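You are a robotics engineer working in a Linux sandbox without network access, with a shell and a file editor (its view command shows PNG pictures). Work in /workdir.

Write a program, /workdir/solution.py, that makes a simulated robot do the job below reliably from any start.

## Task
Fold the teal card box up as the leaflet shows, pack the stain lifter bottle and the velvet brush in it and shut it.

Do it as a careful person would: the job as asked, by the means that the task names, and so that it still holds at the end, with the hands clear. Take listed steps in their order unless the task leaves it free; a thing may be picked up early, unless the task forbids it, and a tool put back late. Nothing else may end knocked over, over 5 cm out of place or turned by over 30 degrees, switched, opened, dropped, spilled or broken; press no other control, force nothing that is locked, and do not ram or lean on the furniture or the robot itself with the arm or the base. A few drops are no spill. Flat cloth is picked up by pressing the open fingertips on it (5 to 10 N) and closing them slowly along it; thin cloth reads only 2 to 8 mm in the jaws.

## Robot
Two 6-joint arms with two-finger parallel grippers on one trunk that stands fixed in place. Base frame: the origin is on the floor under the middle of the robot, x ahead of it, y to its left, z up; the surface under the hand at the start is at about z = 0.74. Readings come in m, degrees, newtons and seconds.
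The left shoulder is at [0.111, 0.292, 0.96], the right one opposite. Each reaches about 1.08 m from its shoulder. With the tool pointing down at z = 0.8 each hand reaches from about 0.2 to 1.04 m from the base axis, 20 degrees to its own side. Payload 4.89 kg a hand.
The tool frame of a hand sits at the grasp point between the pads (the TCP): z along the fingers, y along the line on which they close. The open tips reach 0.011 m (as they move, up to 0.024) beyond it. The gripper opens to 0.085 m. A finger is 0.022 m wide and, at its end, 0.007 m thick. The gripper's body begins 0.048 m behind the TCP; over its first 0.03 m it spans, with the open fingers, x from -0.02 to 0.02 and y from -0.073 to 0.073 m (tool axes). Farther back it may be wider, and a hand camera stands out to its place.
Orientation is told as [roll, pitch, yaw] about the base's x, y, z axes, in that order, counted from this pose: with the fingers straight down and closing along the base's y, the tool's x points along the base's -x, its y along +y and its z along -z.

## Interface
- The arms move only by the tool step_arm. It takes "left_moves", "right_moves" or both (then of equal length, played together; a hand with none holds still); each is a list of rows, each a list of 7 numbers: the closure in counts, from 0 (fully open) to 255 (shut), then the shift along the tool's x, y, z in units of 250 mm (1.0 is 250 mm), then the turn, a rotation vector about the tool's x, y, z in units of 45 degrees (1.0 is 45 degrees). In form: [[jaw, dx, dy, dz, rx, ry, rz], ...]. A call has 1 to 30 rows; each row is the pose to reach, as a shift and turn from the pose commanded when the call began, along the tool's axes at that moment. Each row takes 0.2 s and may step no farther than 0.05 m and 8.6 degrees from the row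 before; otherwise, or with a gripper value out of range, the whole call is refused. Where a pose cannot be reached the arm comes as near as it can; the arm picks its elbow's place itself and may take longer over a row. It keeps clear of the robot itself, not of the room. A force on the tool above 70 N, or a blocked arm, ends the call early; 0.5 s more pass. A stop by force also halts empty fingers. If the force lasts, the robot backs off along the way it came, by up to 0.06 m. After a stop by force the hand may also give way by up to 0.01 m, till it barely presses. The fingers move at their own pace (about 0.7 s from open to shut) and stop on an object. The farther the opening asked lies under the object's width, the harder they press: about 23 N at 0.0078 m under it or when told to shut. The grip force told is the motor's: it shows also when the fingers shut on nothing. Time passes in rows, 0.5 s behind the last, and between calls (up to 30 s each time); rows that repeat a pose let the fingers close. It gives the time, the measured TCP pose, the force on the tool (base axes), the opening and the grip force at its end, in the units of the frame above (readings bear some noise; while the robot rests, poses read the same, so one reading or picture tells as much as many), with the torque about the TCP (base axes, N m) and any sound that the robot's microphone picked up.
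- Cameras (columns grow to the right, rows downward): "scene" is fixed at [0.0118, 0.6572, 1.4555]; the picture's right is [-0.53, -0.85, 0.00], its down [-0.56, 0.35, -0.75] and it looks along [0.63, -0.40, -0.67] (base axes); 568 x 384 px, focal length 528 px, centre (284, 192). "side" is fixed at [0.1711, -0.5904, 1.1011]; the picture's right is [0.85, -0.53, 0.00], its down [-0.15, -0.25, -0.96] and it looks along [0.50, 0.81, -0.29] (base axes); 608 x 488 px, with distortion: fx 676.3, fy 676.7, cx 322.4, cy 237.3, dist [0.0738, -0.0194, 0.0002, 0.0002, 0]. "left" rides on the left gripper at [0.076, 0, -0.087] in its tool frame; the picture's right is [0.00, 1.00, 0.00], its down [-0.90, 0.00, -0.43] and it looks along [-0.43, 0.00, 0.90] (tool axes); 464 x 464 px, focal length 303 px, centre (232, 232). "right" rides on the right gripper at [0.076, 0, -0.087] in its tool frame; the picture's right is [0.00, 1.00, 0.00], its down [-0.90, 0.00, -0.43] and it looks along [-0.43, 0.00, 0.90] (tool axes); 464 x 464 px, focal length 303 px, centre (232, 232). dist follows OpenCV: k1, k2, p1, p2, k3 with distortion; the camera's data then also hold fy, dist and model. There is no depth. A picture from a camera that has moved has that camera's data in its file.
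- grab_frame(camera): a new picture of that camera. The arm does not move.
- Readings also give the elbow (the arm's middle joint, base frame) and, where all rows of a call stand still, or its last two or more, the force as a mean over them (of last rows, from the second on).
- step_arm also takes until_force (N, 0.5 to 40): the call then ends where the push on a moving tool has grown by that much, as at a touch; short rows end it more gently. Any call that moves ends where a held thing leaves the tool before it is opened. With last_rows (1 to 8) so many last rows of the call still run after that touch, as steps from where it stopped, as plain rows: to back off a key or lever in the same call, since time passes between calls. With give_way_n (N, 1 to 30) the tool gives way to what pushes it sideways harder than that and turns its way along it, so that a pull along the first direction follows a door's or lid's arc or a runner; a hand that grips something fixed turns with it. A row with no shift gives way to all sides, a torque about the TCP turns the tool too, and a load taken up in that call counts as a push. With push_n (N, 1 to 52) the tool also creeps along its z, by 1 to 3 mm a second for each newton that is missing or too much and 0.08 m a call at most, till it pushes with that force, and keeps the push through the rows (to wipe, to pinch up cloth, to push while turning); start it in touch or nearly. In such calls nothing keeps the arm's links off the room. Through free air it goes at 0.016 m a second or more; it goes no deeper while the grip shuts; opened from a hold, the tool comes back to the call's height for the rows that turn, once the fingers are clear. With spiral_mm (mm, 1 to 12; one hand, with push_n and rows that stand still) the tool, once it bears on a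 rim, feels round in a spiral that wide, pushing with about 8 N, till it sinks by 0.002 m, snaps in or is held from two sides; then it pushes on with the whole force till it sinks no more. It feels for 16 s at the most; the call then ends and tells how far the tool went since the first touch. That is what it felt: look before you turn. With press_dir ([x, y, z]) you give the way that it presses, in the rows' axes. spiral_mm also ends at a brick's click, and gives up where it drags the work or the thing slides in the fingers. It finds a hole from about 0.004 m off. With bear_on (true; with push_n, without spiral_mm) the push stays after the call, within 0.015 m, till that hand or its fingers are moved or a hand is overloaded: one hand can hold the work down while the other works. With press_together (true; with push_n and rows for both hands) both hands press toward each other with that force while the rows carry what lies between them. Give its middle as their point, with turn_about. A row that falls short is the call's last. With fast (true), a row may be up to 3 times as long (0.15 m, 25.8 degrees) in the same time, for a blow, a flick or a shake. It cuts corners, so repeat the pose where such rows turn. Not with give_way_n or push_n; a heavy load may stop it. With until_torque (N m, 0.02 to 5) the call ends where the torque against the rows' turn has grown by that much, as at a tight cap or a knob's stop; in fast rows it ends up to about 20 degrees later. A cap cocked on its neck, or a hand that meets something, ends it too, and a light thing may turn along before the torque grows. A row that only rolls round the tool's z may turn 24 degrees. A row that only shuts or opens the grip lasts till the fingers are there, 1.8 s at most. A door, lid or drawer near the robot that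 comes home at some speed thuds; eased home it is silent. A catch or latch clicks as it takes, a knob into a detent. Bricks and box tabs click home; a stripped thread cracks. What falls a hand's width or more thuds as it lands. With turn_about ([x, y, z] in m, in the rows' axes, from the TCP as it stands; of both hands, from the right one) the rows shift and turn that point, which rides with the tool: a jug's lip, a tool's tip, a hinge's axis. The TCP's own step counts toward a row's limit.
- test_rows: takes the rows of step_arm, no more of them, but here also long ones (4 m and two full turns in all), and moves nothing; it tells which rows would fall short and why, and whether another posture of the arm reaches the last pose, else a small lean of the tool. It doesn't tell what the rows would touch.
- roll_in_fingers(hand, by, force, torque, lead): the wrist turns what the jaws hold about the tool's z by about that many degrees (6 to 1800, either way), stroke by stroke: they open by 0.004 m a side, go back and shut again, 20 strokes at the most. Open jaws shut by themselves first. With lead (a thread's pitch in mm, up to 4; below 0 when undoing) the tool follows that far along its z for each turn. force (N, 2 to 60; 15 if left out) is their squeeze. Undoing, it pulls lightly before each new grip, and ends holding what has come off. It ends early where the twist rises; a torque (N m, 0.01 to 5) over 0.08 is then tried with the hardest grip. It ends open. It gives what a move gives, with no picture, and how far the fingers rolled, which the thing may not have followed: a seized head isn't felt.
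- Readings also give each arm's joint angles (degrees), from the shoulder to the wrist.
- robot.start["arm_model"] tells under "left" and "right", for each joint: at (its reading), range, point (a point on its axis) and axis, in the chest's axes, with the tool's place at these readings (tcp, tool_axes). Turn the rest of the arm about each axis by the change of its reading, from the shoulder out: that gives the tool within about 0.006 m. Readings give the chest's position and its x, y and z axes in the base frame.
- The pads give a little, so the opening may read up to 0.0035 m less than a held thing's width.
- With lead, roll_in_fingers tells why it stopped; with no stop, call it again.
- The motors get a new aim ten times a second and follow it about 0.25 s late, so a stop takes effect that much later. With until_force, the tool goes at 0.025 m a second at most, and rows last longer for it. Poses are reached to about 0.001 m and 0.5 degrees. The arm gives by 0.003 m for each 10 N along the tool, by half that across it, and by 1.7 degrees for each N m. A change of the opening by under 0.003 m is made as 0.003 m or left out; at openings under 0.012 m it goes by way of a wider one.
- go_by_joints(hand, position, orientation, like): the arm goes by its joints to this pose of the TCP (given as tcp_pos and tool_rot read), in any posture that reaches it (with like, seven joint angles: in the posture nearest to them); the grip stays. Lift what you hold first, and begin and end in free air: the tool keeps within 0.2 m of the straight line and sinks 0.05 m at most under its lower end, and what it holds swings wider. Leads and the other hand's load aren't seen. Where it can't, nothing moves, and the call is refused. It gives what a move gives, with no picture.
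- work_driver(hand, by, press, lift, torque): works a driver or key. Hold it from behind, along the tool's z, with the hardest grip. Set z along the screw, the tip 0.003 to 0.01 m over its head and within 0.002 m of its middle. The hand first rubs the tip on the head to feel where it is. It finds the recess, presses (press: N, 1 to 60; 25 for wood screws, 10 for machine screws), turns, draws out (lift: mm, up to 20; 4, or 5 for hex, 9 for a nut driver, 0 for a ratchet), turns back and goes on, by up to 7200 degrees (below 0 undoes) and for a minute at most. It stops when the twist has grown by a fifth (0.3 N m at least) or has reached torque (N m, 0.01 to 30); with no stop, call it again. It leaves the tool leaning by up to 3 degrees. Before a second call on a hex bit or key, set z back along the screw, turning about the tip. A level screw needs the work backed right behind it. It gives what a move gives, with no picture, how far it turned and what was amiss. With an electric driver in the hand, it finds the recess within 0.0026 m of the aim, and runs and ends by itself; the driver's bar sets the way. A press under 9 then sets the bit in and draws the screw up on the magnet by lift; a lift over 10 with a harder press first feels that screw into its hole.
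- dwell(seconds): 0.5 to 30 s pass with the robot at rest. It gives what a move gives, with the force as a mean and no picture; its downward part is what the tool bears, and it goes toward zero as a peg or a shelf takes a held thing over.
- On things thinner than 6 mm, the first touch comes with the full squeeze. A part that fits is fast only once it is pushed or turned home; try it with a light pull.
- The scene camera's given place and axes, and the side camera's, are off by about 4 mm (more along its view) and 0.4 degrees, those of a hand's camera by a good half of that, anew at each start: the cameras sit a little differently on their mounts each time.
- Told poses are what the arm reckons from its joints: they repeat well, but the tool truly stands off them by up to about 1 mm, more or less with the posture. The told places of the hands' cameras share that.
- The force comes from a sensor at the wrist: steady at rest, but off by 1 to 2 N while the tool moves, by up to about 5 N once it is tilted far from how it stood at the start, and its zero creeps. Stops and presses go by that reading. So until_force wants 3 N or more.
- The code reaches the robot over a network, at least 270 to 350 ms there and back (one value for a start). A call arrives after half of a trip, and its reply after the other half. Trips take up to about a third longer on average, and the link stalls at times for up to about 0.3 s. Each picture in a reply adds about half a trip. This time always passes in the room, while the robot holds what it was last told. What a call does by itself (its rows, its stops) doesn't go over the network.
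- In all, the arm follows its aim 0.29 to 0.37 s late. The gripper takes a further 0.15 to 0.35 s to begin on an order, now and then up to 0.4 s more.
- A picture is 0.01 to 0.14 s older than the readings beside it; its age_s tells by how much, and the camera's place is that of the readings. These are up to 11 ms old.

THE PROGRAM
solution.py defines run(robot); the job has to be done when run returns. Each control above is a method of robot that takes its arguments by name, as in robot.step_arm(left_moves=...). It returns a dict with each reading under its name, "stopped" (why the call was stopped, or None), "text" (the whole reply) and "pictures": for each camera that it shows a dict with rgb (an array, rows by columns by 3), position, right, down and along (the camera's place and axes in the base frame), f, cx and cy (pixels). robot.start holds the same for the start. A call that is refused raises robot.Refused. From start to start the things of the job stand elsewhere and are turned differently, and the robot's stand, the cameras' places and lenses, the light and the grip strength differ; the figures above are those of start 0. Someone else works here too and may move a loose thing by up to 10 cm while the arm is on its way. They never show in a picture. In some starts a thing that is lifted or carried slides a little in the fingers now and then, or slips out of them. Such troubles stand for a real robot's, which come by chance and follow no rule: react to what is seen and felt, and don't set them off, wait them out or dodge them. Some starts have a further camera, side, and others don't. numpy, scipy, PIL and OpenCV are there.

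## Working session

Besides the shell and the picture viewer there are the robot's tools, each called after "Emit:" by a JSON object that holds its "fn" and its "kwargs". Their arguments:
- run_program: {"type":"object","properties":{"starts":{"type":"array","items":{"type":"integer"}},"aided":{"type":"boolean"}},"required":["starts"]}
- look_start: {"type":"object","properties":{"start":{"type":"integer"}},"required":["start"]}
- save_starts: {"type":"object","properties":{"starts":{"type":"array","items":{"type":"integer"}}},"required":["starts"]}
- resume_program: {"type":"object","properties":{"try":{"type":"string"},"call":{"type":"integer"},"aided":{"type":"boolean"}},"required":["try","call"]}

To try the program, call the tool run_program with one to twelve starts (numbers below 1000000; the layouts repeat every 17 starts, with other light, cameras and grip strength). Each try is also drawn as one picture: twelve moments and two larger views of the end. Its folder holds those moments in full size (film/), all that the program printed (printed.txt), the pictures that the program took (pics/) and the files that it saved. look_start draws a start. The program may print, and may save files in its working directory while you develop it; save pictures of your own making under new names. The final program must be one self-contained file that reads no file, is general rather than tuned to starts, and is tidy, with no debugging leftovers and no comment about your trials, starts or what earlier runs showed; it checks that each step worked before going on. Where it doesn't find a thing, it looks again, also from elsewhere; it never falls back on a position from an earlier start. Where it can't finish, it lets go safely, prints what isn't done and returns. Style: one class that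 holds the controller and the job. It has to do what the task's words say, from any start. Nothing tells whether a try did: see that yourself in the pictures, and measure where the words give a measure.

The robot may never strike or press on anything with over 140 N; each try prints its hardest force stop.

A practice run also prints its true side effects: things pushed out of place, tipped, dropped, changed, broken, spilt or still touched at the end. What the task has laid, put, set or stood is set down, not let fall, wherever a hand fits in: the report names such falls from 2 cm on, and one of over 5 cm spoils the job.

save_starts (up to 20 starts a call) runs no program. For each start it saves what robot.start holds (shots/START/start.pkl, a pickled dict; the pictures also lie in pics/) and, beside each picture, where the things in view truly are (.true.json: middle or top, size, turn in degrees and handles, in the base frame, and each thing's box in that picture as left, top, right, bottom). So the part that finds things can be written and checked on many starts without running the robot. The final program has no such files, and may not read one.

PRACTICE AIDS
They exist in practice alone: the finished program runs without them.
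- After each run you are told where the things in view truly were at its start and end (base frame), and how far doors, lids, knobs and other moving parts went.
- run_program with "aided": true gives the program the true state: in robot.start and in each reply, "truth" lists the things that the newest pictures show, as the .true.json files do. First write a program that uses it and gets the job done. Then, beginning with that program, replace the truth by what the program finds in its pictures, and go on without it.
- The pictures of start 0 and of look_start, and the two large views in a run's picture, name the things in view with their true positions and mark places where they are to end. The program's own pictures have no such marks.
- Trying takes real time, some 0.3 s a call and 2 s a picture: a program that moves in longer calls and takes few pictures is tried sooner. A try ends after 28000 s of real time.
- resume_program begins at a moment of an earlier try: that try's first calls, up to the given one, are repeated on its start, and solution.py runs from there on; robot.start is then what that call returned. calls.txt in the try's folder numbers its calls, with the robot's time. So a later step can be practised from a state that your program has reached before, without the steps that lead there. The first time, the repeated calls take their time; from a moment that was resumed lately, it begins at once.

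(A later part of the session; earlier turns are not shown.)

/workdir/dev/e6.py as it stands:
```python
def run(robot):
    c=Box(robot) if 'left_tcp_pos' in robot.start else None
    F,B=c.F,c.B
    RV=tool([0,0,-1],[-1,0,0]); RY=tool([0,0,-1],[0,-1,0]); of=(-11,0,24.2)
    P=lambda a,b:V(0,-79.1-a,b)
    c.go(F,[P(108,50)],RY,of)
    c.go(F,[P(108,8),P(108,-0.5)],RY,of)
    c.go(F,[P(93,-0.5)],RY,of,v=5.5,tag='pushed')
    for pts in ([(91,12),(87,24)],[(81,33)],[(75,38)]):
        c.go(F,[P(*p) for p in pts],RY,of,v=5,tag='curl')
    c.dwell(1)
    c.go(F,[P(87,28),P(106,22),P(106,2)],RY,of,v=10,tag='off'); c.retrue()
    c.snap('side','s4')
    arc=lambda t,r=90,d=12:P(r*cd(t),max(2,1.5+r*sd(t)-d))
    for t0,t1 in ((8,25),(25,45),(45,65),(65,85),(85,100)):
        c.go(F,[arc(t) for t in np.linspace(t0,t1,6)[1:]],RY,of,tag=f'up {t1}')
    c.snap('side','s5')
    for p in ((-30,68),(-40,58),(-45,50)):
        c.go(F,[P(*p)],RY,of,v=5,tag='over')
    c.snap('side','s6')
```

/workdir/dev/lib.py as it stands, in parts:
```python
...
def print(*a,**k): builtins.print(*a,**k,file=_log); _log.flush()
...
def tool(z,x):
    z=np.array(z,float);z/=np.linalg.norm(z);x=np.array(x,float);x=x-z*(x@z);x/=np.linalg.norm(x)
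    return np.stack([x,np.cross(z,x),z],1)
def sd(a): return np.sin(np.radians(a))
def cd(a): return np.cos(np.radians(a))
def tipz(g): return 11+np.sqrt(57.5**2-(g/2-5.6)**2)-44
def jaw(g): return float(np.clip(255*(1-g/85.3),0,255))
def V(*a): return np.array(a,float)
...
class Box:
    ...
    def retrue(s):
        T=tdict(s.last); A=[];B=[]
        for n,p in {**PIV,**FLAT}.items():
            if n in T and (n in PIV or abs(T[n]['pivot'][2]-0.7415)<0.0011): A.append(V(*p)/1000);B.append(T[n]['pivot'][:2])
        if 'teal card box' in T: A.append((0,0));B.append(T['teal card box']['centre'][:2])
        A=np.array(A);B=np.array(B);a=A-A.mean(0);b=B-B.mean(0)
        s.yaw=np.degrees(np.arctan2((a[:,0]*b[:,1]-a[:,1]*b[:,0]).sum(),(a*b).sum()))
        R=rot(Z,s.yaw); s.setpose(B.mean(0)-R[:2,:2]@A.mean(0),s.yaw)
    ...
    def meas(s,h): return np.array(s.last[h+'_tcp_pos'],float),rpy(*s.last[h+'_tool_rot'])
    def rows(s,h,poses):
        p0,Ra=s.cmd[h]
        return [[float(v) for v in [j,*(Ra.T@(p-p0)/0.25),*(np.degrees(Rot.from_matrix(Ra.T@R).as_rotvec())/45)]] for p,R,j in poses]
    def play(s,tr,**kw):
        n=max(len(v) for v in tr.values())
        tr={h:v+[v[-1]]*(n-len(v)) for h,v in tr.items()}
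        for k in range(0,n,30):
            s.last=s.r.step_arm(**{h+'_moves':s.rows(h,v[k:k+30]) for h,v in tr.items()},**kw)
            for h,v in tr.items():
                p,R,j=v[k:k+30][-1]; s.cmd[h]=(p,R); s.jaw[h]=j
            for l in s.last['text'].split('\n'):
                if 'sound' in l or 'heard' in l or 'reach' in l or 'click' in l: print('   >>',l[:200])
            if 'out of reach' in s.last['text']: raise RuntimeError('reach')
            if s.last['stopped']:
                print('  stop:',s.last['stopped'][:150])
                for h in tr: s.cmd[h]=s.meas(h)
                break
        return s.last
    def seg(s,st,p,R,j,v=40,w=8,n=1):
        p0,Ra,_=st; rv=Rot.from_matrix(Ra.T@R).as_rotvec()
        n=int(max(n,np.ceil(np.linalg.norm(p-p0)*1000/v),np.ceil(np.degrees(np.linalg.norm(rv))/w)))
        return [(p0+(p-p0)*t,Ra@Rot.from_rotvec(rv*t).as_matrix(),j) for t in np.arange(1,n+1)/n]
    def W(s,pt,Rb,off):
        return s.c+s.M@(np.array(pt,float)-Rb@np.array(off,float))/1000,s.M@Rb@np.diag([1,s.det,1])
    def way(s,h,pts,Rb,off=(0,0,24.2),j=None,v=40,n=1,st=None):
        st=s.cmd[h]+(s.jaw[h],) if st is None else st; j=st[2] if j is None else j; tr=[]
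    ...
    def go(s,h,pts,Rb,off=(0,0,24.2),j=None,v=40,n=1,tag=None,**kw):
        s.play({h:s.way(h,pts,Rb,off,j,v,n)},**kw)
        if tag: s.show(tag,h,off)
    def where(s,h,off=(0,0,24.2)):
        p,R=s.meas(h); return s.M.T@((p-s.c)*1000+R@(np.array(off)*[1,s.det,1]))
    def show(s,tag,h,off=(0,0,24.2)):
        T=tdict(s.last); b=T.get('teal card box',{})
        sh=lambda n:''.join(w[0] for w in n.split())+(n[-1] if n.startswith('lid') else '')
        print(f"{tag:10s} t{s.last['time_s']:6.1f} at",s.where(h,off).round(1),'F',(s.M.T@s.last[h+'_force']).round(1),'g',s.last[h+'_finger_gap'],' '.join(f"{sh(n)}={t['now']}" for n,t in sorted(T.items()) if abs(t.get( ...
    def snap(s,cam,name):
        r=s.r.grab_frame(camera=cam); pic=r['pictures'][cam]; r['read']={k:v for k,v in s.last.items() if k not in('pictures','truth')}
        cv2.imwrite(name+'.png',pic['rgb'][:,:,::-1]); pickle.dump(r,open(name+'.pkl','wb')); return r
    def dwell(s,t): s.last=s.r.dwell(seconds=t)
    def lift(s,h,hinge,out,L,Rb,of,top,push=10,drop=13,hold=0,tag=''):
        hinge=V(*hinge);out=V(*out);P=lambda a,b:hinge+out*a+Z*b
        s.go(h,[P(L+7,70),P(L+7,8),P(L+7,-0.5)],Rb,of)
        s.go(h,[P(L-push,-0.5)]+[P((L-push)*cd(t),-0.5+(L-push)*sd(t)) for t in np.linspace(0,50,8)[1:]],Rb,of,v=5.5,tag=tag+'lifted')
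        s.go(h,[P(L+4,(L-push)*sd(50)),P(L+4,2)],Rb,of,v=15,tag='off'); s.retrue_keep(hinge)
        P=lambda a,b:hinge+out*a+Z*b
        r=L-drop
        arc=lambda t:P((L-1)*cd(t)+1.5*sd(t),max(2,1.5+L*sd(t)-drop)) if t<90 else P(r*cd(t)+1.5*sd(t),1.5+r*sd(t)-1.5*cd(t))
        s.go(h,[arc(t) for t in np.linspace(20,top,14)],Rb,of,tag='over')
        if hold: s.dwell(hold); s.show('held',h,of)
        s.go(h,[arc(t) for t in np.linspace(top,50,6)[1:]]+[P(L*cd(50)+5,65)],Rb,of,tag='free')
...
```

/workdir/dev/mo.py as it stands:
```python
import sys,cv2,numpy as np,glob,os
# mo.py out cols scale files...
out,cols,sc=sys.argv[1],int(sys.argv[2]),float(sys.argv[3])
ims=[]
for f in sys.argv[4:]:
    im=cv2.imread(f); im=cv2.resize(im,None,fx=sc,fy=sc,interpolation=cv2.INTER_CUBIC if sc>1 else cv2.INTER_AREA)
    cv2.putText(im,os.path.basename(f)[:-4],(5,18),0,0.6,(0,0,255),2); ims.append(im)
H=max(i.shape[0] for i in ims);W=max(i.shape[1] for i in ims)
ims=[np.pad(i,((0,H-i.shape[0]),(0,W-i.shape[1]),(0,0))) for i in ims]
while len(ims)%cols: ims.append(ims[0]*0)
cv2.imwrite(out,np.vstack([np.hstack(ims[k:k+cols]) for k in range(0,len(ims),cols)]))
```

Emit:
{"fn": "resume_program", "kwargs": {"try": "011_start4", "call": 11, "aided": true}}

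```text
start 4: the program ran to its end; ended at 41 s after 9 calls; force stops 0; side effects: care box is still touched; picture: runs/013_start4/film.png
truly, at the start (base frame, m): teal card box middle [0.632, 0.276, 0.741], turned -175.0 degrees; stain lifter bottle middle [0.557, 0.537, 0.75], turned 8.0 degrees; teal card box inside top [0.632, 0.274, 0.743], turned -175.0 degrees; velvet brush middle [0.729, -0.105, 0.751], turned 94.0 degrees; teal card box right front ear middle [0.507, 0.369, 0.741], turned to -0.0 degrees (shut 90.0, open 0.0); teal card box inner wall middle [0.617, 0.433, 0.741], turned to 0.0 degrees (shut 90.0, open 0.0); teal card box wall top middle [0.62, 0.406, 0.741], turned to -0.0 degrees (shut 90.0, open 0.0); teal card box front wall middle [0.622, 0.379, 0.741], turned to -0.0 degrees (shut 90.0, open 0.0); teal card box lid flap middle [0.66, -0.018, 0.741], turned to 0.0 degrees (shut 90.0, open 0.0); scrap tray middle [0.535, 0.715, 0.755], turned -90.0 degrees; teal card box right lid wing middle [0.546, 0.063, 0.741], turned to 0.0 degrees (shut 90.0, open 0.0); teal card box right side middle [0.517, 0.265, 0.741], turned to 0.0 degrees (shut 90.0, open 0.0); teal card box lid middle [0.651, 0.075, 0.741], turned to 0.0 degrees (shut 90.0, open 0.0); teal card box right back ear middle [0.527, 0.163, 0.741], turned to 0.0 degrees (shut 90.0, open 0.0); teal card box back wall middle [0.642, 0.173, 0.741], turned to -0.0 degrees (shut 90.0, open 0.0); teal card box left lid wing middle [0.756, 0.082, 0.741], turned to 0.0 degrees (shut 90.0, open 0.0)
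truly, at the end (base frame, m): teal card box middle [0.621, 0.268, 0.741], turned -177.0 degrees; stain lifter bottle middle [0.557, 0.537, 0.75], turned 8.0 degrees; teal card box inside top [0.621, 0.266, 0.743], turned -177.0 degrees; velvet brush middle [0.729, -0.105, 0.751], turned 94.0 degrees; teal card box back wall middle [0.626, 0.165, 0.742], turned to 0.4 degrees (shut 90.0, open 0.0); teal card box right side middle [0.531, 0.263, 0.766], turned to 93.7 degrees (shut 90.0, open 0.0); teal card box right front ear middle [0.507, 0.36, 0.767], turned to -39.7 degrees (shut 90.0, open 0.0); teal card box right back ear middle [0.519, 0.166, 0.766], turned to -39.7 degrees (shut 90.0, open 0.0); teal card box left back ear middle [0.741, 0.171, 0.742], turned to 0.2 degrees (shut 90.0, open 0.0); teal card box left side middle [0.736, 0.274, 0.742], turned to 0.1 degrees (shut 90.0, open 0.0); teal card box lid middle [0.631, 0.067, 0.742], turned to -0.4 degrees (shut 90.0, open 0.0); teal card box front wall middle [0.616, 0.371, 0.742], turned to 0.2 degrees (shut 90.0, open 0.0); teal card box right lid wing middle [0.526, 0.058, 0.742], turned to 0.1 degrees (shut 90.0, open 0.0); teal card box left lid wing middle [0.737, 0.069, 0.742], turned to 0.1 degrees (shut 90.0, open 0.0); teal card box wall top middle [0.614, 0.398, 0.742], turned to -0.0 degrees (shut 90.0, open 0.0); teal card box left front ear middle [0.731, 0.379, 0.742], turned to 0.0 degrees (shut 90.0, open 0.0)
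truly, parts that move: teal card box right front ear turns from 90 (shut) to 0 (open) degrees: -0 at the start, -73.3 to -0 on the way, -39.7 at the end; teal card box inner wall turns from 90 (shut) to 0 (open) degrees: 0 at the start, 0 to 0 on the way, -0 at the end; teal card box wall top turns from 90 (shut) to 0 (open) degrees: -0 at the start, -0 to -0 on the way, -0 at the end; teal card box front wall turns from 90 (shut) to 0 (open) degrees: -0 at the start, -0 to 0.4 on the way, 0.2 at the end; teal card box lid flap turns from 90 (shut) to 0 (open) degrees: 0 at the start, 0 to 0.1 on the way, 0.1 at the end; teal card box right lid wing turns from 90 (shut) to 0 (open) degrees: 0 at the start, 0 to 0.2 on the way, 0.1 at the end; teal card box right side turns from 90 (shut) to 0 (open) degrees: 0 at the start, 0 to 159.2 on the way, 93.7 at the end; teal card box lid turns from 90 (shut) to 0 (open) degrees: 0 at the start, -0.4 to 0 on the way, -0.4 at the end
```

```bash
cd /workdir; D=$(dev/L); cat $D/log.txt; python3 dev/mo.py dev/a.png 2 1 $D/s1.png $D/s2.png
```

```text
box [0.6208 0.2679 0.74  ] -177.05946731841806
to 148     t  25.3 at [-64.  -10.4  23.5] F [-10.7   0.1   5.6] g 0.0 rbe=-15.1 rfe=-15.1 rs=142.2 | [0.621, 0.268, 0.741] -177.0 0
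to 154     t  26.8 at [-62.3 -10.5  21.3] F [-12.7   0.1   9.4] g 0.0 rbe=-26.3 rfe=-26.4 rs=146.3 | [0.621, 0.268, 0.741] -177.0 0
to 160     t  28.3 at [-60.4 -10.3  18.9] F [-13.8  -0.3  11. ] g 0.0 rbe=-44.0 rfe=-44.0 rs=151.4 | [0.621, 0.268, 0.741] -177.0 0
to 166     t  29.8 at [-57.8 -10.5  14.7] F [-10.4   0.4   9.5] g 0.0 rbe=-71.3 rfe=-71.3 rs=158.9 | [0.621, 0.268, 0.741] -177.0 0
held       t  33.6 at [-57.6 -10.6  14.5] F [-9.8  0.4  8.9] g 0.0 rbe=-73.2 rfe=-73.2 rs=159.2 | [0.621, 0.268, 0.741] -177.0 0
free       t  36.6 at [-131.4  -10.3   64.6] F [-0.7  0.3 -0.6] g 0.0 rbe=-39.7 rfe=-39.7 rs=93.7 | [0.621, 0.268, 0.741] -177.0 0
rest       t  40.4 at [-130.9  -10.5   64.7] F [ 0.2  0.4 -0.4] g 0.0 rbe=-39.7 rfe=-39.7 rs=93.7 | [0.621, 0.268, 0.741] -177.0 0
```

View /workdir/dev/a.png

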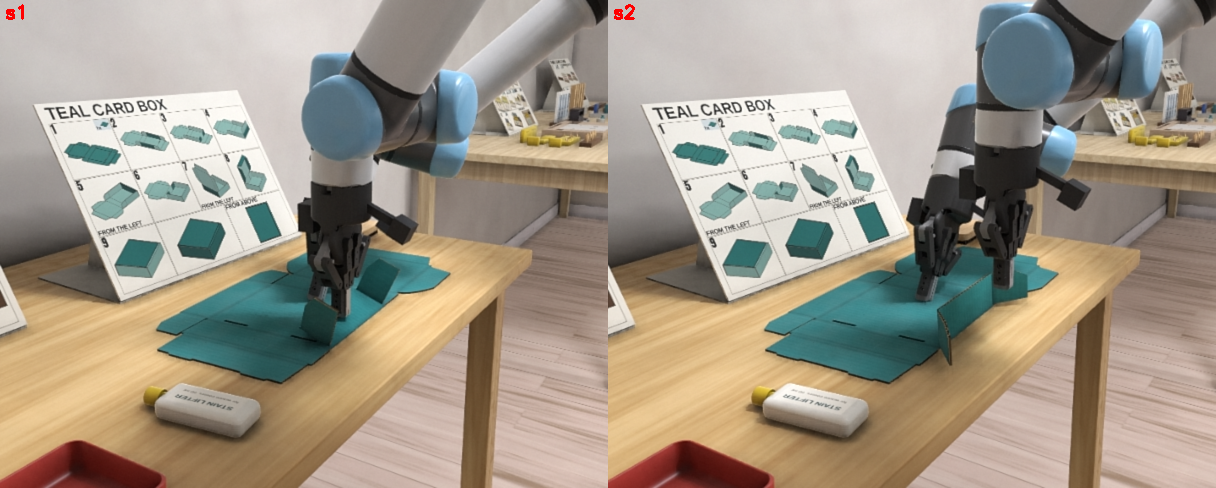

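```bash
cd /workdir; python3 - <<'E'
s=open('dev/lib.py').read()
s=s.replace("r=L-drop\n","r=L-drop+2\n")
s+='''
RV=tool([0,0,-1],[-1,0,0]); RY=tool([0,0,-1],[0,-1,0])
def chain(fw,wt,iw,s,out=1.5):
    d=lambda a:V(0,-cd(a),sd(a))
    return V(0,-79.1,1.5)+48.1*d(fw)+6.7*d(fw+wt)+s*d(fw+wt+iw)+out*d(fw+wt+iw-90)
def ears(c,h,sy,top=157):
    for sg in (1,-1):
        def E(a,r=42,d=13): return [sg*(94+r*-sd(a)+d*cd(a)),sy*(75.7+r*cd(a)+d*sd(a)),14]
        c.go(h,[[sg*130,sy*118,70],[sg*130,sy*118,14]],RV)
        c.go(h,[E(a) for a in np.linspace(0,top,14)],RV,tag='ear'); c.dwell(2.5)
        c.go(h,[E(a) for a in np.linspace(top,60,6)[1:]]+[np.r_[E(60)[:2],75]],RV,tag='ear free')
        c.retrue()
def frontup(c):
    F=c.F; of=(-11,0,24.2); P=lambda a,b:V(0,-79.1-a,b)
    c.go(F,[P(108,70),P(108,8),P(108,-0.5)],RY,of)
    c.go(F,[P(*p) for p in [(93,-0.5),(91,12),(87,24),(81,33),(75,38)]],RY,of,v=5.5,tag='curl'); c.dwell(1)
    c.go(F,[P(87,28),P(106,22),P(106,2)],RY,of,v=10,tag='off'); c.retrue()
    arc=lambda t,r=90,d=12:P(r*cd(t),max(2,1.5+r*sd(t)-d))
    c.go(F,[arc(t) for t in np.linspace(8,102,16)],RY,of,tag='up'); c.dwell(2)
    c.go(F,[arc(t) for t in np.linspace(102,50,5)[1:]]+[P(75,75)],RY,of,tag='fw free')
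def roll(c):
    F=c.F; g=42; ol=(0,g/2+7,tipz(g)); oi=(0,g/2,tipz(g)); P=lambda a,b:V(0,-79.1-a,b)
    c.go(F,[P(70,68)],RV,ol,j=jaw(g),tag='straddle')
    c.go(F,[P(r*cd(t)+k,1.5+r*sd(t)) for t,r,k in zip(np.linspace(58,100,7),np.linspace(84,81,7),np.linspace(12,3,7))],RV,ol,tag='up')
    c.go(F,[chain(87,t*0.45,t*0.55,32) for t in (55,65,75,85,93)],RV,ol,tag='level'); c.snap('side','r1')
    c.go(F,[chain(88,t/2,t/2,25+(t-93)/10) for t in (100,110,120)],RV,oi,tag='down')
    c.go(F,[chain(88,t/2,t/2,25+(t-93)/7) for t in (130,140)],RV,oi,tag='down'); c.snap('side','r2')
    tr=[]; y0=chain(88,70,70,31.7)
    for gg in (36,30,24,18,12,6,0,0,0):
        yl=max(-70.9,y0[1]-(42-gg)*0.5) ; mid=yl-max(gg,9.7)/2
        tr.append(c.W([0,mid,max(18,y0[2]-(42-gg)*0.4)],RV,(0,0,tipz(max(gg,9.7))))+(jaw(gg),))
    c.play({F:tr}); c.show('pinch',F); c.snap('side','r3')
    c.go(F,[[0,-75.7,18]],RV,j=jaw(30),n=4,tag='open')
    c.go(F,[[0,-75.7,80]],RV,tag='out'); c.snap('side','r4'); c.snap('scene','r5')
'''
open('dev/lib.py','w').write(s)
E
cat > dev/e8.py <<'E'
def run(robot):
    c=Box(robot); F,B=c.F,c.B
    c.lift(F,[-91.4,-10,0],[-1,0,0],48,RV,(-11,0,24.2),156,push=11,hold=3)
    c.retrue()
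    c.go(F,[[-100,-50,70],[100,-50,70]],RV)
    c.lift(F,[91.4,-10,0],[1,0,0],48,RV,(11,0,24.2),156,push=11,hold=3)
    c.retrue()
    ears(c,F,-1); frontup(c); c.snap('side','r0'); roll(c)
E
cat dev/lib.py dev/e8.py > solution.py
```

```text
(no output)
```

Emit:
{"fn": "resume_program", "kwargs": {"try": "011_start4", "call": 7, "aided": true}}

```text
start 4: the program ran to its end; ended at 116 s after 42 calls; force stops 0; side effects: care box is still touched; picture: runs/014_start4/film.png
truly, at the start (base frame, m): teal card box middle [0.632, 0.276, 0.741], turned -175.0 degrees; stain lifter bottle middle [0.557, 0.537, 0.75], turned 8.0 degrees; teal card box inside top [0.632, 0.274, 0.743], turned -175.0 degrees; velvet brush middle [0.729, -0.105, 0.751], turned 94.0 degrees; teal card box right front ear middle [0.507, 0.369, 0.741], turned to -0.0 degrees (shut 90.0, open 0.0); teal card box inner wall middle [0.617, 0.433, 0.741], turned to 0.0 degrees (shut 90.0, open 0.0); teal card box wall top middle [0.62, 0.406, 0.741], turned to -0.0 degrees (shut 90.0, open 0.0); teal card box front wall middle [0.622, 0.379, 0.741], turned to -0.0 degrees (shut 90.0, open 0.0); teal card box lid flap middle [0.66, -0.018, 0.741], turned to 0.0 degrees (shut 90.0, open 0.0); scrap tray middle [0.535, 0.715, 0.755], turned -90.0 degrees; teal card box right lid wing middle [0.546, 0.063, 0.741], turned to 0.0 degrees (shut 90.0, open 0.0); teal card box right side middle [0.517, 0.265, 0.741], turned to 0.0 degrees (shut 90.0, open 0.0); teal card box lid middle [0.651, 0.075, 0.741], turned to 0.0 degrees (shut 90.0, open 0.0); teal card box right back ear middle [0.527, 0.163, 0.741], turned to 0.0 degrees (shut 90.0, open 0.0); teal card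 box back wall middle [0.642, 0.173, 0.741], turned to -0.0 degrees (shut 90.0, open 0.0); teal card box left lid wing middle [0.756, 0.082, 0.741], turned to 0.0 degrees (shut 90.0, open 0.0)
truly, at the end (base frame, m): teal card box middle [0.618, 0.276, 0.741], turned -177.0 degrees; stain lifter bottle middle [0.557, 0.537, 0.75], turned 8.0 degrees; teal card box inside top [0.618, 0.274, 0.743], turned -177.0 degrees; velvet brush middle [0.729, -0.105, 0.751], turned 94.0 degrees; teal card box back wall middle [0.624, 0.173, 0.741], turned to 0.0 degrees (shut 90.0, open 0.0); teal card box inner wall middle [0.613, 0.371, 0.802], turned to 69.3 degrees (shut 90.0, open 0.0); teal card box wall top middle [0.612, 0.387, 0.782], turned to 14.7 degrees (shut 90.0, open 0.0); teal card box front wall middle [0.613, 0.37, 0.76], turned to 51.2 degrees (shut 90.0, open 0.0); teal card box right front ear middle [0.55, 0.348, 0.767], turned to 89.3 degrees (shut 90.0, open 0.0); teal card box left front ear middle [0.679, 0.356, 0.769], turned to 89.0 degrees (shut 90.0, open 0.0); teal card box left back ear middle [0.724, 0.18, 0.765], turned to -10.8 degrees (shut 90.0, open 0.0); teal card box right back ear middle [0.52, 0.17, 0.765], turned to -25.3 degrees (shut 90.0, open 0.0); teal card box right side middle [0.526, 0.271, 0.766], turned to 86.9 degrees (shut 90.0, open 0.0); teal card box left side middle [0.712, 0.282, 0.766], turned to 83.5 degrees (shut 90.0, open 0.0); teal card box lid middle [0.63, 0.075, 0.741], turned to -0.0 degrees (shut 90.0, open 0.0); teal card box right lid wing middle [0.525, 0.066, 0.742], turned to 0.2 degrees (shut 90.0, open 0.0)
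truly, parts that move: teal card box right front ear turns from 90 (shut) to 0 (open) degrees: -0 at the start, -53.4 to 159.3 on the way, 89.3 at the end; teal card box inner wall turns from 90 (shut) to 0 (open) degrees: 0 at the start, 0 to 121.2 on the way, 69.3 at the end; teal card box wall top turns from 90 (shut) to 0 (open) degrees: -0 at the start, -0 to 31.5 on the way, 14.7 at the end; teal card box front wall turns from 90 (shut) to 0 (open) degrees: -0 at the start, -0 to 91.5 on the way, 51.2 at the end; teal card box lid flap turns from 90 (shut) to 0 (open) degrees: 0 at the start, 0 to 0.1 on the way, 0.1 at the end; teal card box right lid wing turns from 90 (shut) to 0 (open) degrees: 0 at the start, 0 to 0.2 on the way, 0.2 at the end; teal card box right side turns from 90 (shut) to 0 (open) degrees: 0 at the start, 0 to 153.2 on the way, 86.9 at the end; teal card box lid turns from 90 (shut) to 0 (open) degrees: 0 at the start, -0.7 to 0 on the way, -0 at the end
```

```bash
cd /workdir; D=$(dev/L); cut -c1-230 $D/log.txt; python3 dev/mo.py dev/a.png 3 0.8 $D/r?.png
```

```text
box [0.6146 0.267  0.74  ] -176.17044612526897
lifted     t  18.4 at [-122.9  -11.7   27.2] F [-24.5  -5.9  10.3] g 0.0 rs=34.8 | [0.622, 0.267, 0.741] -177.0 0
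off        t  20.1 at [-142.   -10.4    0.4] F [-0.6  0.3 -0.1] g 0.0 rs=12.2 | [0.622, 0.267, 0.741] -177.0 0
over       t  23.8 at [-61.6 -10.1  22.2] F [-18.3  -1.1  17. ] g 0.0 rbe=-22.4 rfe=-22.5 rs=145.9 | [0.622, 0.267, 0.741] -177.0 0
held       t  27.6 at [-58.4 -10.   18.6] F [-9.  -0.4  5.8] g 0.0 rbe=-53.3 rfe=-53.4 rs=153.2 | [0.623, 0.267, 0.741] -177.0 0
free       t  29.7 at [-126.3  -10.4   63.8] F [-0.3 -0.2 -0.7] g 0.0 rbe=-25.2 rfe=-25.2 rs=86.5 | [0.622, 0.267, 0.741] -177.0 0
lifted     t  37.9 at [121.7 -11.9  32.7] F [14.7 -4.   7. ] g 0.0 ls=43.0 rbe=-25.2 rfe=-25.1 rs=86.4 | [0.617, 0.268, 0.741] -177.0 0
off        t  39.6 at [144.   -9.9   1.2] F [-0.5  0.3  0. ] g 0.0 ls=17.2 rbe=-25.2 rfe=-25.1 rs=86.4 | [0.617, 0.268, 0.741] -177.0 0
over       t  43.3 at [ 63.  -10.3  24.4] F [ 8.  -0.  12.7] g 0.0 lbe=-14.4 lfe=-14.4 ls=142.5 rbe=-25.2 rs=86.4 | [0.617, 0.268, 0.741] -177.0 0
held       t  47.1 at [ 61.3 -10.5  22.3] F [ 5.2 -0.4  9.7] g 0.0 lbe=-27.9 lfe=-27.9 ls=146.7 rbe=-25.2 rs=86.4 | [0.617, 0.268, 0.741] -177.0 0
free       t  50.1 at [128.2  -9.6  64.3] F [-0.5  0.2 -0.2] g 0.0 lbe=-11.0 lfe=-11.0 ls=83.2 rbe=-25.1 rfe=-25.1 rs=86.4 | [0.617, 0.268, 0.741] -177.0 0
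ear        t  56.0 at [ 66.4 -42.3  12.3] F [-0.9 -0.7 -0.3] g 0.0 lbe=-11.0 lfe=160.1 ls=80.5 rbe=-25.1 rfe=-25.1 rs=86.4 | [0.617, 0.268, 0.741] -176.0 0
ear free   t  61.6 at [  64.4 -107.9   73.7] F [-0.4  0.1 -1. ] g 0.0 lbe=-11.0 lfe=91.3 ls=79.9 rbe=-25.1 rs=86.4 | [0.617, 0.268, 0.741] -176.0 0
ear        t  67.7 at [-64.8 -42.   12.4] F [ 0.  -0.7 -0.5] g 0.0 lbe=-11.0 lfe=91.3 ls=79.9 rbe=-25.1 rfe=159.3 rs=83.5 | [0.617, 0.268, 0.741] -176.0 0
ear free   t  73.3 at [ -63.6 -108.    73.3] F [-0.2 -0.  -0.9] g 0.0 lbe=-11.0 lfe=91.3 ls=79.9 rbe=-25.1 rfe=90.7 rs=82.7 | [0.617, 0.268, 0.741] -176.0 0
curl       t  80.8 at [   1.5 -155.7   37.4] F [-0.3 -5.4  2.1] g 0.0 fw=1.5 iw=44.5 lbe=-11.0 lfe=91.3 ls=79.9 rbe=-25.1 rfe=90.7 rs=82.7 wt=14.6 | [0.618, 0.266, 0.741] -176.0 0
off        t  85.1 at [   1.  -184.9    0.7] F [-0.6  0.7 -0.4] g 0.0 fw=0.8 iw=21.6 lbe=-11.0 lfe=91.3 ls=79.9 rbe=-25.1 rfe=90.7 rs=82.7 wt=3.2 | [0.618, 0.266, 0.741] -176.0 0
up         t  89.2 at [  0.9 -60.6  77.5] F [ 0.8 -1.2  2. ] g 0.0 fw=87.7 iw=36.8 lbe=-11.0 lfe=91.3 ls=79.9 rbe=-25.1 rfe=90.7 rs=82.7 wt=11.3 | [0.618, 0.266, 0.741] -176.0 0
fw free    t  93.9 at [   1.1 -154.1   73.6] F [-0.1  0.5 -0.7] g 0.0 fw=47.1 iw=21.9 lbe=-10.9 lfe=91.3 ls=79.9 rbe=-25.1 rfe=90.6 rs=82.7 wt=3.4 | [0.618, 0.266, 0.741] -176.0 0
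straddle   t  97.7 at [   1.5 -148.9   67.4] F [-0.5  0.6 -0.6] g 0.0413 fw=47.0 iw=21.9 lbe=-10.9 lfe=91.3 ls=79.9 rbe=-25.1 rfe=90.6 rs=82.7 wt=3.4 | [0.618, 0.267, 0.741] -176.0 0
up         t 100.0 at [  1.2 -67.8  80. ] F [-1.  -1.3  0.4] g 0.0413 fw=89.0 iw=26.3 lbe=-10.9 lfe=91.3 ls=79.9 rbe=-25.1 rfe=90.6 rs=82.7 wt=6.0 | [0.618, 0.267, 0.741] -176.0 0
level      t 101.9 at [  1.2 -44.3  56.8] F [-1.6 -0.2  5. ] g 0.0423 fw=91.5 iw=69.5 lbe=-10.9 lfe=96.6 ls=79.8 rbe=-25.1 rfe=99.5 rs=82.4 wt=16.9 | [0.618, 0.267, 0.741] -176.0 0
down       t 104.7 at [  1.2 -48.1  42.8] F [0.9 1.4 5.2] g 0.0451 fw=88.1 iw=98.8 lbe=-10.9 lfe=89.2 ls=81.6 rbe=-25.1 rfe=90.7 rs=82.6 wt=14.2 | [0.618, 0.267, 0.741] -176.0 0
down       t 107.0 at [  1.1 -48.4  32.7] F [-1.3  9.  10.7] g 0.0483 fw=89.4 iw=112.2 lbe=-10.9 lfe=89.4 ls=83.3 rbe=-25.1 rfe=89.5 rs=83.4 wt=16.6 | [0.618, 0.267, 0.741] -176.0 0
  stop: stopped in row 7 (left hand): the held thing left the tool; the commanded pose is now the measured one
pinch      t 110.0 at [  1.2 -67.6  26.2] F [-2.6 -0.1  7.4] g 0.0374 fw=89.5 iw=116.3 lbe=-10.9 lfe=89.5 ls=85.4 rbe=-25.1 rfe=89.5 rs=85.4 wt=30.1 | [0.618, 0.268, 0.741] -177.0 0
  stop: stopped in row 4 (left hand): the held thing left the tool; the commanded pose is now the measured one
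open       t 112.5 at [  1.  -74.3  17.5] F [-0.6  1.8  2.3] g 0.0301 fw=89.6 iw=121.2 lbe=-10.9 lfe=89.6 ls=86.6 rbe=-25.1 rfe=89.6 rs=86.7 wt=27.7 | [0.618, 0.272, 0.741] -176.0 0
out        t 114.7 at [ -0.5 -76.1  80.5] F [-0.4  0.4 -0.6] g 0.0297 fw=51.2 iw=69.3 lbe=-10.8 lfe=89.0 ls=83.5 rbe=-25.3 rfe=89.3 rs=86.9 wt=14.7 | [0.618, 0.276, 0.741] -177.0 0
```

View /workdir/dev/a.png

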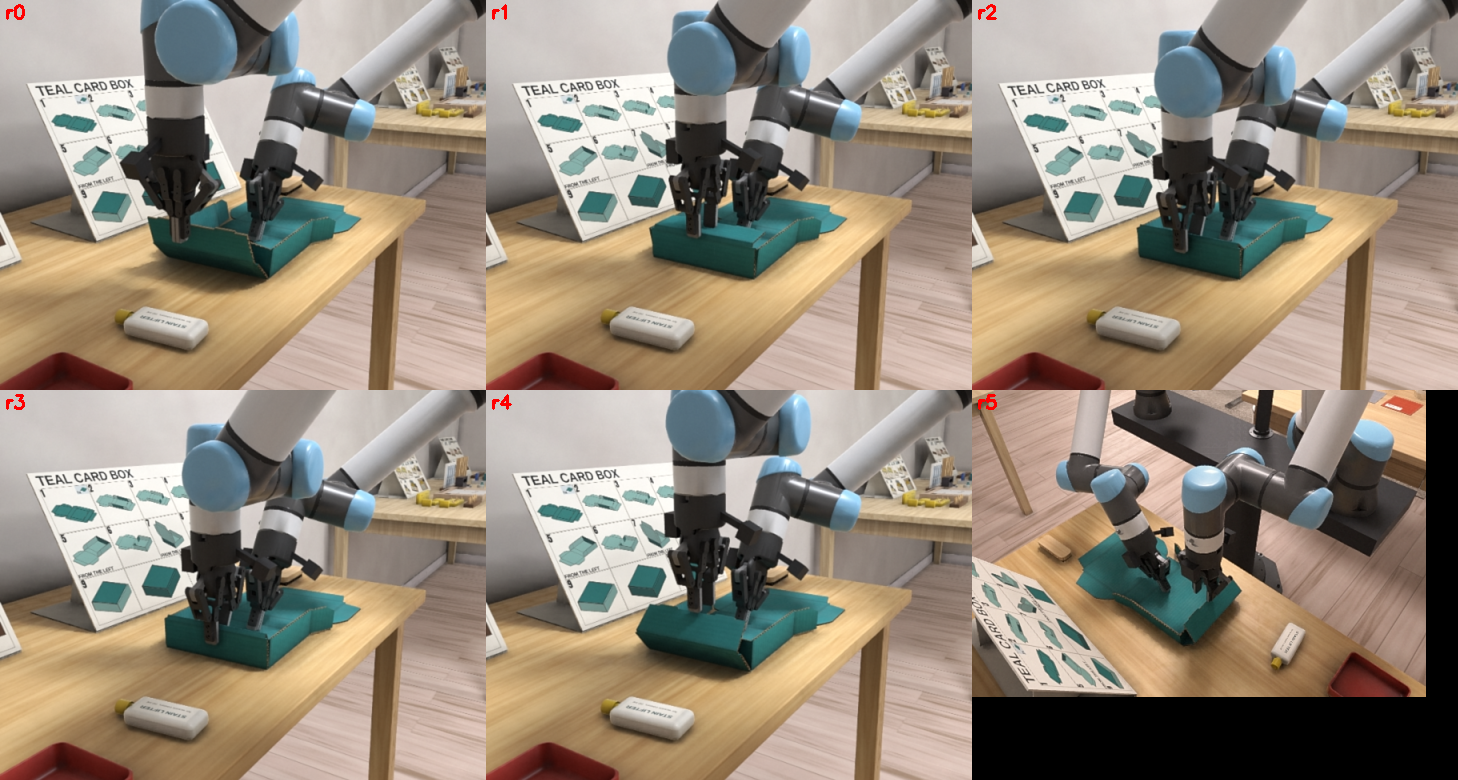

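```bash
cd /workdir; tail -14 runs/014_start4/calls.txt; python3 - <<'E'
s=open('dev/lib.py').read()
old=s[s.index("    def play(s,tr,**kw):"):s.index("    def seg(")]
new='''    def play(s,tr,**kw):
        import re
        n=max(len(v) for v in tr.values())
        tr={h:v+[v[-1]]*(n-len(v)) for h,v in tr.items()}
        k=0; again=0
        while k<n:
            s.last=s.r.step_arm(**{h+'_moves':s.rows(h,v[k:k+30]) for h,v in tr.items()},**kw)
            for h,v in tr.items():
                p,R,j=v[k:k+30][-1]; s.cmd[h]=(p,R); s.jaw[h]=j
            for l in s.last['text'].split('\\n'):
                if 'sound' in l or 'heard' in l or 'reach' in l or 'click' in l: print('   >>',l[:200])
            if 'out of reach' in s.last['text']: raise RuntimeError('reach')
            if s.last['stopped']:
                print('  stop:',s.last['stopped'][:150])
                for h in tr: s.cmd[h]=s.meas(h)
                if 'left the tool' in s.last['stopped'] and again<6:
                    again+=1; k+=max(0,int(re.search(r'row (\\d+)',s.last['stopped']).group(1))-1); continue
                break
            k+=30
        return s.last
'''
open('dev/lib.py','w').write(s.replace(old,new))
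E
cat > dev/e9.py <<'E'
def run(robot):
    c=Box(robot); F,B=c.F,c.B
    g=42; c.cmd[F]=c.W(chain(88,70,70,31.7),RV,(0,g/2,tipz(g))); c.jaw[F]=jaw(g)
    print(chain(88,70,70,31.7))
    for gg,mid,z in ((36,-70,26),(28,-72,22),(20,-74,20),(12,-75.5,20),(0,-75.7,20)):
        c.go(F,[[0,mid,z]],RV,(0,0,tipz(max(gg,9.7))),j=jaw(gg),n=4,tag=f'g{gg}')
    c.dwell(1); c.show('pinch',F); c.snap('side','r3')
    c.go(F,[[0,-75.7,20]],RV,j=jaw(30),n=4,tag='open')
    c.go(F,[[0,-75.7,80]],RV,tag='out'); c.snap('side','r4'); c.snap('scene','r5')
E
cat dev/lib.py dev/e9.py > solution.py
```

```text
36 94.2 s grab_frame
37 97.7 s step_arm
38 100.0 s step_arm
39 101.9 s step_arm
40 102.2 s grab_frame
41 104.7 s step_arm
42 107.0 s step_arm
43 107.3 s grab_frame
44 110.0 s step_arm
45 110.3 s grab_frame
46 112.5 s step_arm
47 114.7 s step_arm
48 115.0 s grab_frame
49 115.5 s grab_frame
```

Emit:
{"fn": "resume_program", "kwargs": {"try": "014_start4", "call": 42, "aided": true}}

```text
start 4: the program ran to its end; ended at 126 s after 12 calls; force stops 0; side effects: care box is still touched; picture: runs/015_start4/film.png
truly, at the start (base frame, m): teal card box middle [0.632, 0.276, 0.741], turned -175.0 degrees; stain lifter bottle middle [0.557, 0.537, 0.75], turned 8.0 degrees; teal card box inside top [0.632, 0.274, 0.743], turned -175.0 degrees; velvet brush middle [0.729, -0.105, 0.751], turned 94.0 degrees; teal card box right front ear middle [0.507, 0.369, 0.741], turned to -0.0 degrees (shut 90.0, open 0.0); teal card box inner wall middle [0.617, 0.433, 0.741], turned to 0.0 degrees (shut 90.0, open 0.0); teal card box wall top middle [0.62, 0.406, 0.741], turned to -0.0 degrees (shut 90.0, open 0.0); teal card box front wall middle [0.622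, 0.379, 0.741], turned to -0.0 degrees (shut 90.0, open 0.0); teal card box lid flap middle [0.66, -0.018, 0.741], turned to 0.0 degrees (shut 90.0, open 0.0); scrap tray middle [0.535, 0.715, 0.755], turned -90.0 degrees; teal card box right lid wing middle [0.546, 0.063, 0.741], turned to 0.0 degrees (shut 90.0, open 0.0); teal card box right side middle [0.517, 0.265, 0.741], turned to 0.0 degrees (shut 90.0, open 0.0); teal card box lid middle [0.651, 0.075, 0.741], turned to 0.0 degrees (shut 90.0, open 0.0); teal card box right back ear middle [0.527, 0.163, 0.741], turned to 0.0 degrees (shut 90.0, open 0.0); teal card box back wall middle [0.642, 0.173, 0.741], turned to -0.0 degrees (shut 90.0, open 0.0); teal card box left lid wing middle [0.756, 0.082, 0.741], turned to 0.0 degrees (shut 90.0, open 0.0)
truly, at the end (base frame, m): teal card box middle [0.618, 0.27, 0.741], turned -176.0 degrees; stain lifter bottle middle [0.557, 0.537, 0.75], turned 8.0 degrees; teal card box inside top [0.618, 0.268, 0.743], turned -176.0 degrees; velvet brush middle [0.729, -0.105, 0.751], turned 94.0 degrees; teal card box inner wall middle [0.611, 0.358, 0.796], turned to 73.0 degrees (shut 90.0, open 0.0); teal card box back wall middle [0.625, 0.167, 0.741], turned to 0.0 degrees (shut 90.0, open 0.0); teal card box wall top middle [0.61, 0.379, 0.783], turned to 30.1 degrees (shut 90.0, open 0.0); teal card box front wall middle [0.611, 0.364, 0.761], turned to 51.9 degrees (shut 90.0, open 0.0); teal card box left front ear middle [0.677, 0.351, 0.769], turned to 88.7 degrees (shut 90.0, open 0.0); teal card box right front ear middle [0.549, 0.342, 0.767], turned to 88.9 degrees (shut 90.0, open 0.0); teal card box left back ear middle [0.724, 0.175, 0.765],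 turned to -10.9 degrees (shut 90.0, open 0.0); teal card box right side middle [0.525, 0.263, 0.766], turned to 86.9 degrees (shut 90.0, open 0.0); teal card box left side middle [0.712, 0.277, 0.766], turned to 83.5 degrees (shut 90.0, open 0.0); teal card box right back ear middle [0.521, 0.163, 0.765], turned to -25.1 degrees (shut 90.0, open 0.0); teal card box lid middle [0.632, 0.069, 0.741], turned to -0.0 degrees (shut 90.0, open 0.0); teal card box right lid wing middle [0.527, 0.059, 0.742], turned to 0.1 degrees (shut 90.0, open 0.0)
truly, parts that move: teal card box right front ear turns from 90 (shut) to 0 (open) degrees: -0 at the start, -53.4 to 159.3 on the way, 88.9 at the end; teal card box inner wall turns from 90 (shut) to 0 (open) degrees: 0 at the start, 0 to 123.8 on the way, 73 at the end; teal card box wall top turns from 90 (shut) to 0 (open) degrees: -0 at the start, -0 to 58.7 on the way, 30.1 at the end; teal card box front wall turns from 90 (shut) to 0 (open) degrees: -0 at the start, -0 to 91.5 on the way, 51.9 at the end; teal card box lid flap turns from 90 (shut) to 0 (open) degrees: 0 at the start, 0 to 0 on the way, 0 at the end; teal card box right lid wing turns from 90 (shut) to 0 (open) degrees: 0 at the start, 0 to 0.2 on the way, 0.1 at the end; teal card box right side turns from 90 (shut) to 0 (open) degrees: 0 at the start, 0 to 153.2 on the way, 86.9 at the end; teal card box lid turns from 90 (shut) to 0 (open) degrees: 0 at the start, -0.7 to 0 on the way, -0 at the end
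```

```bash
cd /workdir; D=$(dev/L); cut -c1-230 $D/log.txt; python3 dev/mo.py dev/a.png 3 0.8 $D/r?.png
```

```text
box [0.618  0.2668 0.74  ] -176.445729567081
[  0.     -52.2404  29.5266]
g36        t 108.7 at [  0.9 -65.1  29. ] F [-0.7  8.8  9.8] g 0.0423 fw=89.5 iw=115.5 lbe=-10.9 lfe=89.5 ls=84.2 rbe=-25.1 rfe=89.5 rs=84.2 wt=18.9 | [0.618, 0.267, 0.741] -176.0 0
g28        t 110.8 at [  1.  -66.7  27.5] F [-3.5 11.2 16.4] g 0.0357 fw=89.6 iw=118.3 lbe=-10.9 lfe=89.5 ls=85.5 rbe=-25.1 rfe=89.5 rs=85.5 wt=28.3 | [0.618, 0.267, 0.741] -176.0 0
  stop: stopped in row 4 (left hand): the held thing left the tool; the commanded pose is now the measured one
g20        t 114.3 at [  0.4 -72.7  20.5] F [1.5 3.8 1.4] g 0.0199 fw=90.4 iw=123.8 lbe=-10.9 lfe=89.8 ls=86.9 rbe=-25.1 rfe=89.8 rs=86.9 wt=34.6 | [0.618, 0.268, 0.741] -176.0 0
g12        t 117.0 at [  0.2 -75.3  19.4] F [-0.1  3.   0.4] g 0.015 fw=90.5 iw=123.5 lbe=-10.9 lfe=89.9 ls=87.3 rbe=-25.1 rfe=89.9 rs=87.3 wt=44.2 | [0.618, 0.269, 0.741] -176.0 0
g0         t 119.1 at [  0.4 -76.7  19.4] F [ 1.3 -2.7 -0.1] g 0.0101 fw=90.6 iw=122.5 lbe=-10.9 lfe=90.0 ls=87.6 rbe=-25.1 rfe=90.0 rs=87.6 wt=55.5 | [0.618, 0.268, 0.741] -176.0 0
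pinch      t 121.0 at [  0.3 -76.9  19.7] F [ 1.5 -2.7 -0.1] g 0.0091 fw=90.6 iw=120.7 lbe=-10.9 lfe=90.0 ls=87.7 rbe=-25.1 rfe=90.0 rs=87.7 wt=58.6 | [0.618, 0.267, 0.741] -176.0 0
open       t 123.8 at [  0.2 -75.9  20.1] F [-0.4  1.9  1.8] g 0.0308 fw=88.7 iw=110.1 lbe=-10.9 lfe=89.5 ls=87.7 rbe=-25.1 rfe=89.5 rs=87.7 wt=45.7 | [0.618, 0.268, 0.741] -176.0 0
out        t 125.2 at [ -0.8 -76.1  79.2] F [-0.3 -0.  -0.9] g 0.0304 fw=51.9 iw=73.1 lbe=-10.9 lfe=88.7 ls=83.6 rbe=-25.1 rfe=88.9 rs=86.9 wt=30.1 | [0.618, 0.27, 0.741] -176.0 0
```

View /workdir/dev/a.png

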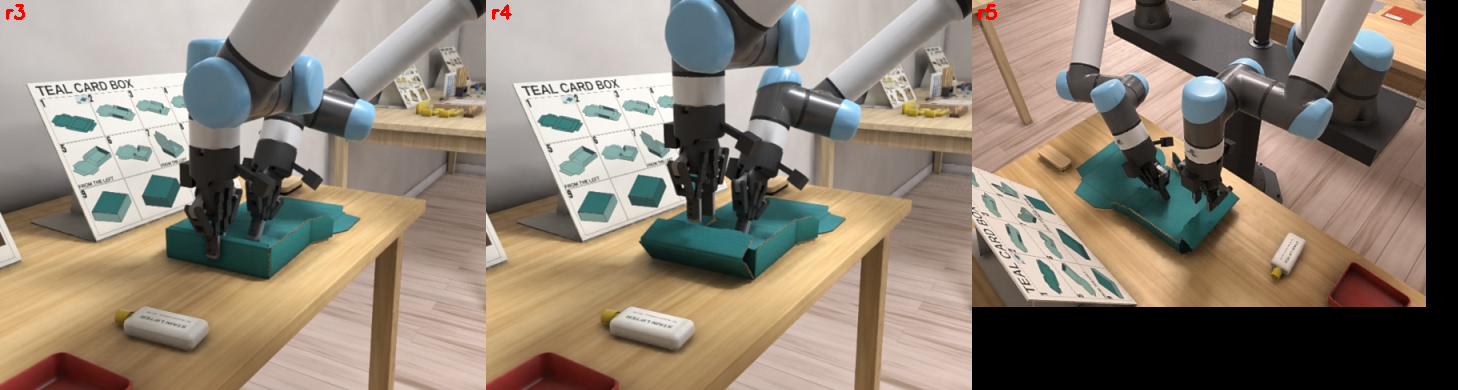

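```bash
cd /workdir; tail -12 runs/015_start4/calls.txt | head -8; cat > dev/e10.py <<'E'
def run(robot):
    c=Box(robot); F,B=c.F,c.B; c.jaw[F]=255
    for z in (15,10,5,0,-4):
        c.go(F,[[0,-76.5,z]],RV,n=3,tag=f'z{z}')
    c.dwell(2); c.show('pinch',F); print(c.last['text'])
    w=c.where(F)
    c.go(F,[w],RV,n=3,tag='relax')
    c.go(F,[w],RV,j=jaw(30),n=4,tag='open')
    c.go(F,[[0,-75.7,80]],RV,tag='out'); c.snap('side','r4'); c.snap('scene','r5')
E
cat dev/lib.py dev/e10.py > solution.py
```

```text
43 108.7 s step_arm
44 110.8 s step_arm
45 113.2 s step_arm
46 114.3 s step_arm
47 117.0 s step_arm
48 119.1 s step_arm
49 121.0 s dwell
50 121.3 s grab_frame
```

Emit:
{"fn": "resume_program", "kwargs": {"try": "015_start4", "call": 49, "aided": true}}

```text
start 4: the program ran to its end; ended at 138 s after 11 calls; force stops 0; side effects: care box is still touched; picture: runs/016_start4/film.png
truly, at the start (base frame, m): teal card box middle [0.632, 0.276, 0.741], turned -175.0 degrees; stain lifter bottle middle [0.557, 0.537, 0.75], turned 8.0 degrees; teal card box inside top [0.632, 0.274, 0.743], turned -175.0 degrees; velvet brush middle [0.729, -0.105, 0.751], turned 94.0 degrees; teal card box right front ear middle [0.507, 0.369, 0.741], turned to -0.0 degrees (shut 90.0, open 0.0); teal card box inner wall middle [0.617, 0.433, 0.741], turned to 0.0 degrees (shut 90.0, open 0.0); teal card box wall top middle [0.62, 0.406, 0.741], turned to -0.0 degrees (shut 90.0, open 0.0); teal card box front wall middle [0.622, 0.379, 0.741], turned to -0.0 degrees (shut 90.0, open 0.0); teal card box lid flap middle [0.66, -0.018, 0.741], turned to 0.0 degrees (shut 90.0, open 0.0); scrap tray middle [0.535, 0.715, 0.755], turned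 -90.0 degrees; teal card box right lid wing middle [0.546, 0.063, 0.741], turned to 0.0 degrees (shut 90.0, open 0.0); teal card box right side middle [0.517, 0.265, 0.741], turned to 0.0 degrees (shut 90.0, open 0.0); teal card box lid middle [0.651, 0.075, 0.741], turned to 0.0 degrees (shut 90.0, open 0.0); teal card box right back ear middle [0.527, 0.163, 0.741], turned to 0.0 degrees (shut 90.0, open 0.0); teal card box back wall middle [0.642, 0.173, 0.741], turned to -0.0 degrees (shut 90.0, open 0.0); teal card box left lid wing middle [0.756, 0.082, 0.741], turned to 0.0 degrees (shut 90.0, open 0.0)
truly, at the end (base frame, m): teal card box middle [0.618, 0.269, 0.741], turned -176.0 degrees; stain lifter bottle middle [0.557, 0.537, 0.75], turned 8.0 degrees; teal card box inside top [0.618, 0.268, 0.743], turned -176.0 degrees; velvet brush middle [0.729, -0.105, 0.751], turned 94.0 degrees; teal card box back wall middle [0.625, 0.166, 0.742], turned to 0.1 degrees (shut 90.0, open 0.0); teal card box inner wall middle [0.612, 0.356, 0.794], turned to 73.0 degrees (shut 90.0, open 0.0); teal card box wall top middle [0.61, 0.378, 0.783], turned to 34.5 degrees (shut 90.0, open 0.0); teal card box front wall middle [0.611, 0.363, 0.761], turned to 51.9 degrees (shut 90.0, open 0.0); teal card box right front ear middle [0.549, 0.341, 0.767], turned to 88.7 degrees (shut 90.0, open 0.0); teal card box left front ear middle [0.677, 0.35, 0.769], turned to 88.0 degrees (shut 90.0, open 0.0); teal card box right side middle [0.525, 0.263, 0.766], turned to 86.9 degrees (shut 90.0, open 0.0); teal card box left back ear middle [0.724, 0.174, 0.765], turned to -10.9 degrees (shut 90.0, open 0.0); teal card box left side middle [0.712, 0.276, 0.766], turned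 to 83.5 degrees (shut 90.0, open 0.0); teal card box right back ear middle [0.521, 0.162, 0.765], turned to -25.1 degrees (shut 90.0, open 0.0); teal card box lid middle [0.632, 0.069, 0.742], turned to -0.1 degrees (shut 90.0, open 0.0); teal card box right lid wing middle [0.527, 0.058, 0.742], turned to 0.1 degrees (shut 90.0, open 0.0)
truly, parts that move: teal card box right front ear turns from 90 (shut) to 0 (open) degrees: -0 at the start, -0 to 90 on the way, 88.7 at the end; teal card box inner wall turns from 90 (shut) to 0 (open) degrees: 0 at the start, 0 to 123.8 on the way, 73 at the end; teal card box wall top turns from 90 (shut) to 0 (open) degrees: -0 at the start, -0 to 61 on the way, 34.5 at the end; teal card box front wall turns from 90 (shut) to 0 (open) degrees: -0 at the start, -0 to 90.6 on the way, 51.9 at the end; teal card box lid flap turns from 90 (shut) to 0 (open) degrees: 0 at the start, 0 to 0 on the way, 0 at the end; teal card box right lid wing turns from 90 (shut) to 0 (open) degrees: 0 at the start, 0 to 0.1 on the way, 0.1 at the end; teal card box right side turns from 90 (shut) to 0 (open) degrees: 0 at the start, 0 to 88 on the way, 86.9 at the end; teal card box lid turns from 90 (shut) to 0 (open) degrees: 0 at the start, -0.4 to 0 on the way, -0.1 at the end
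```

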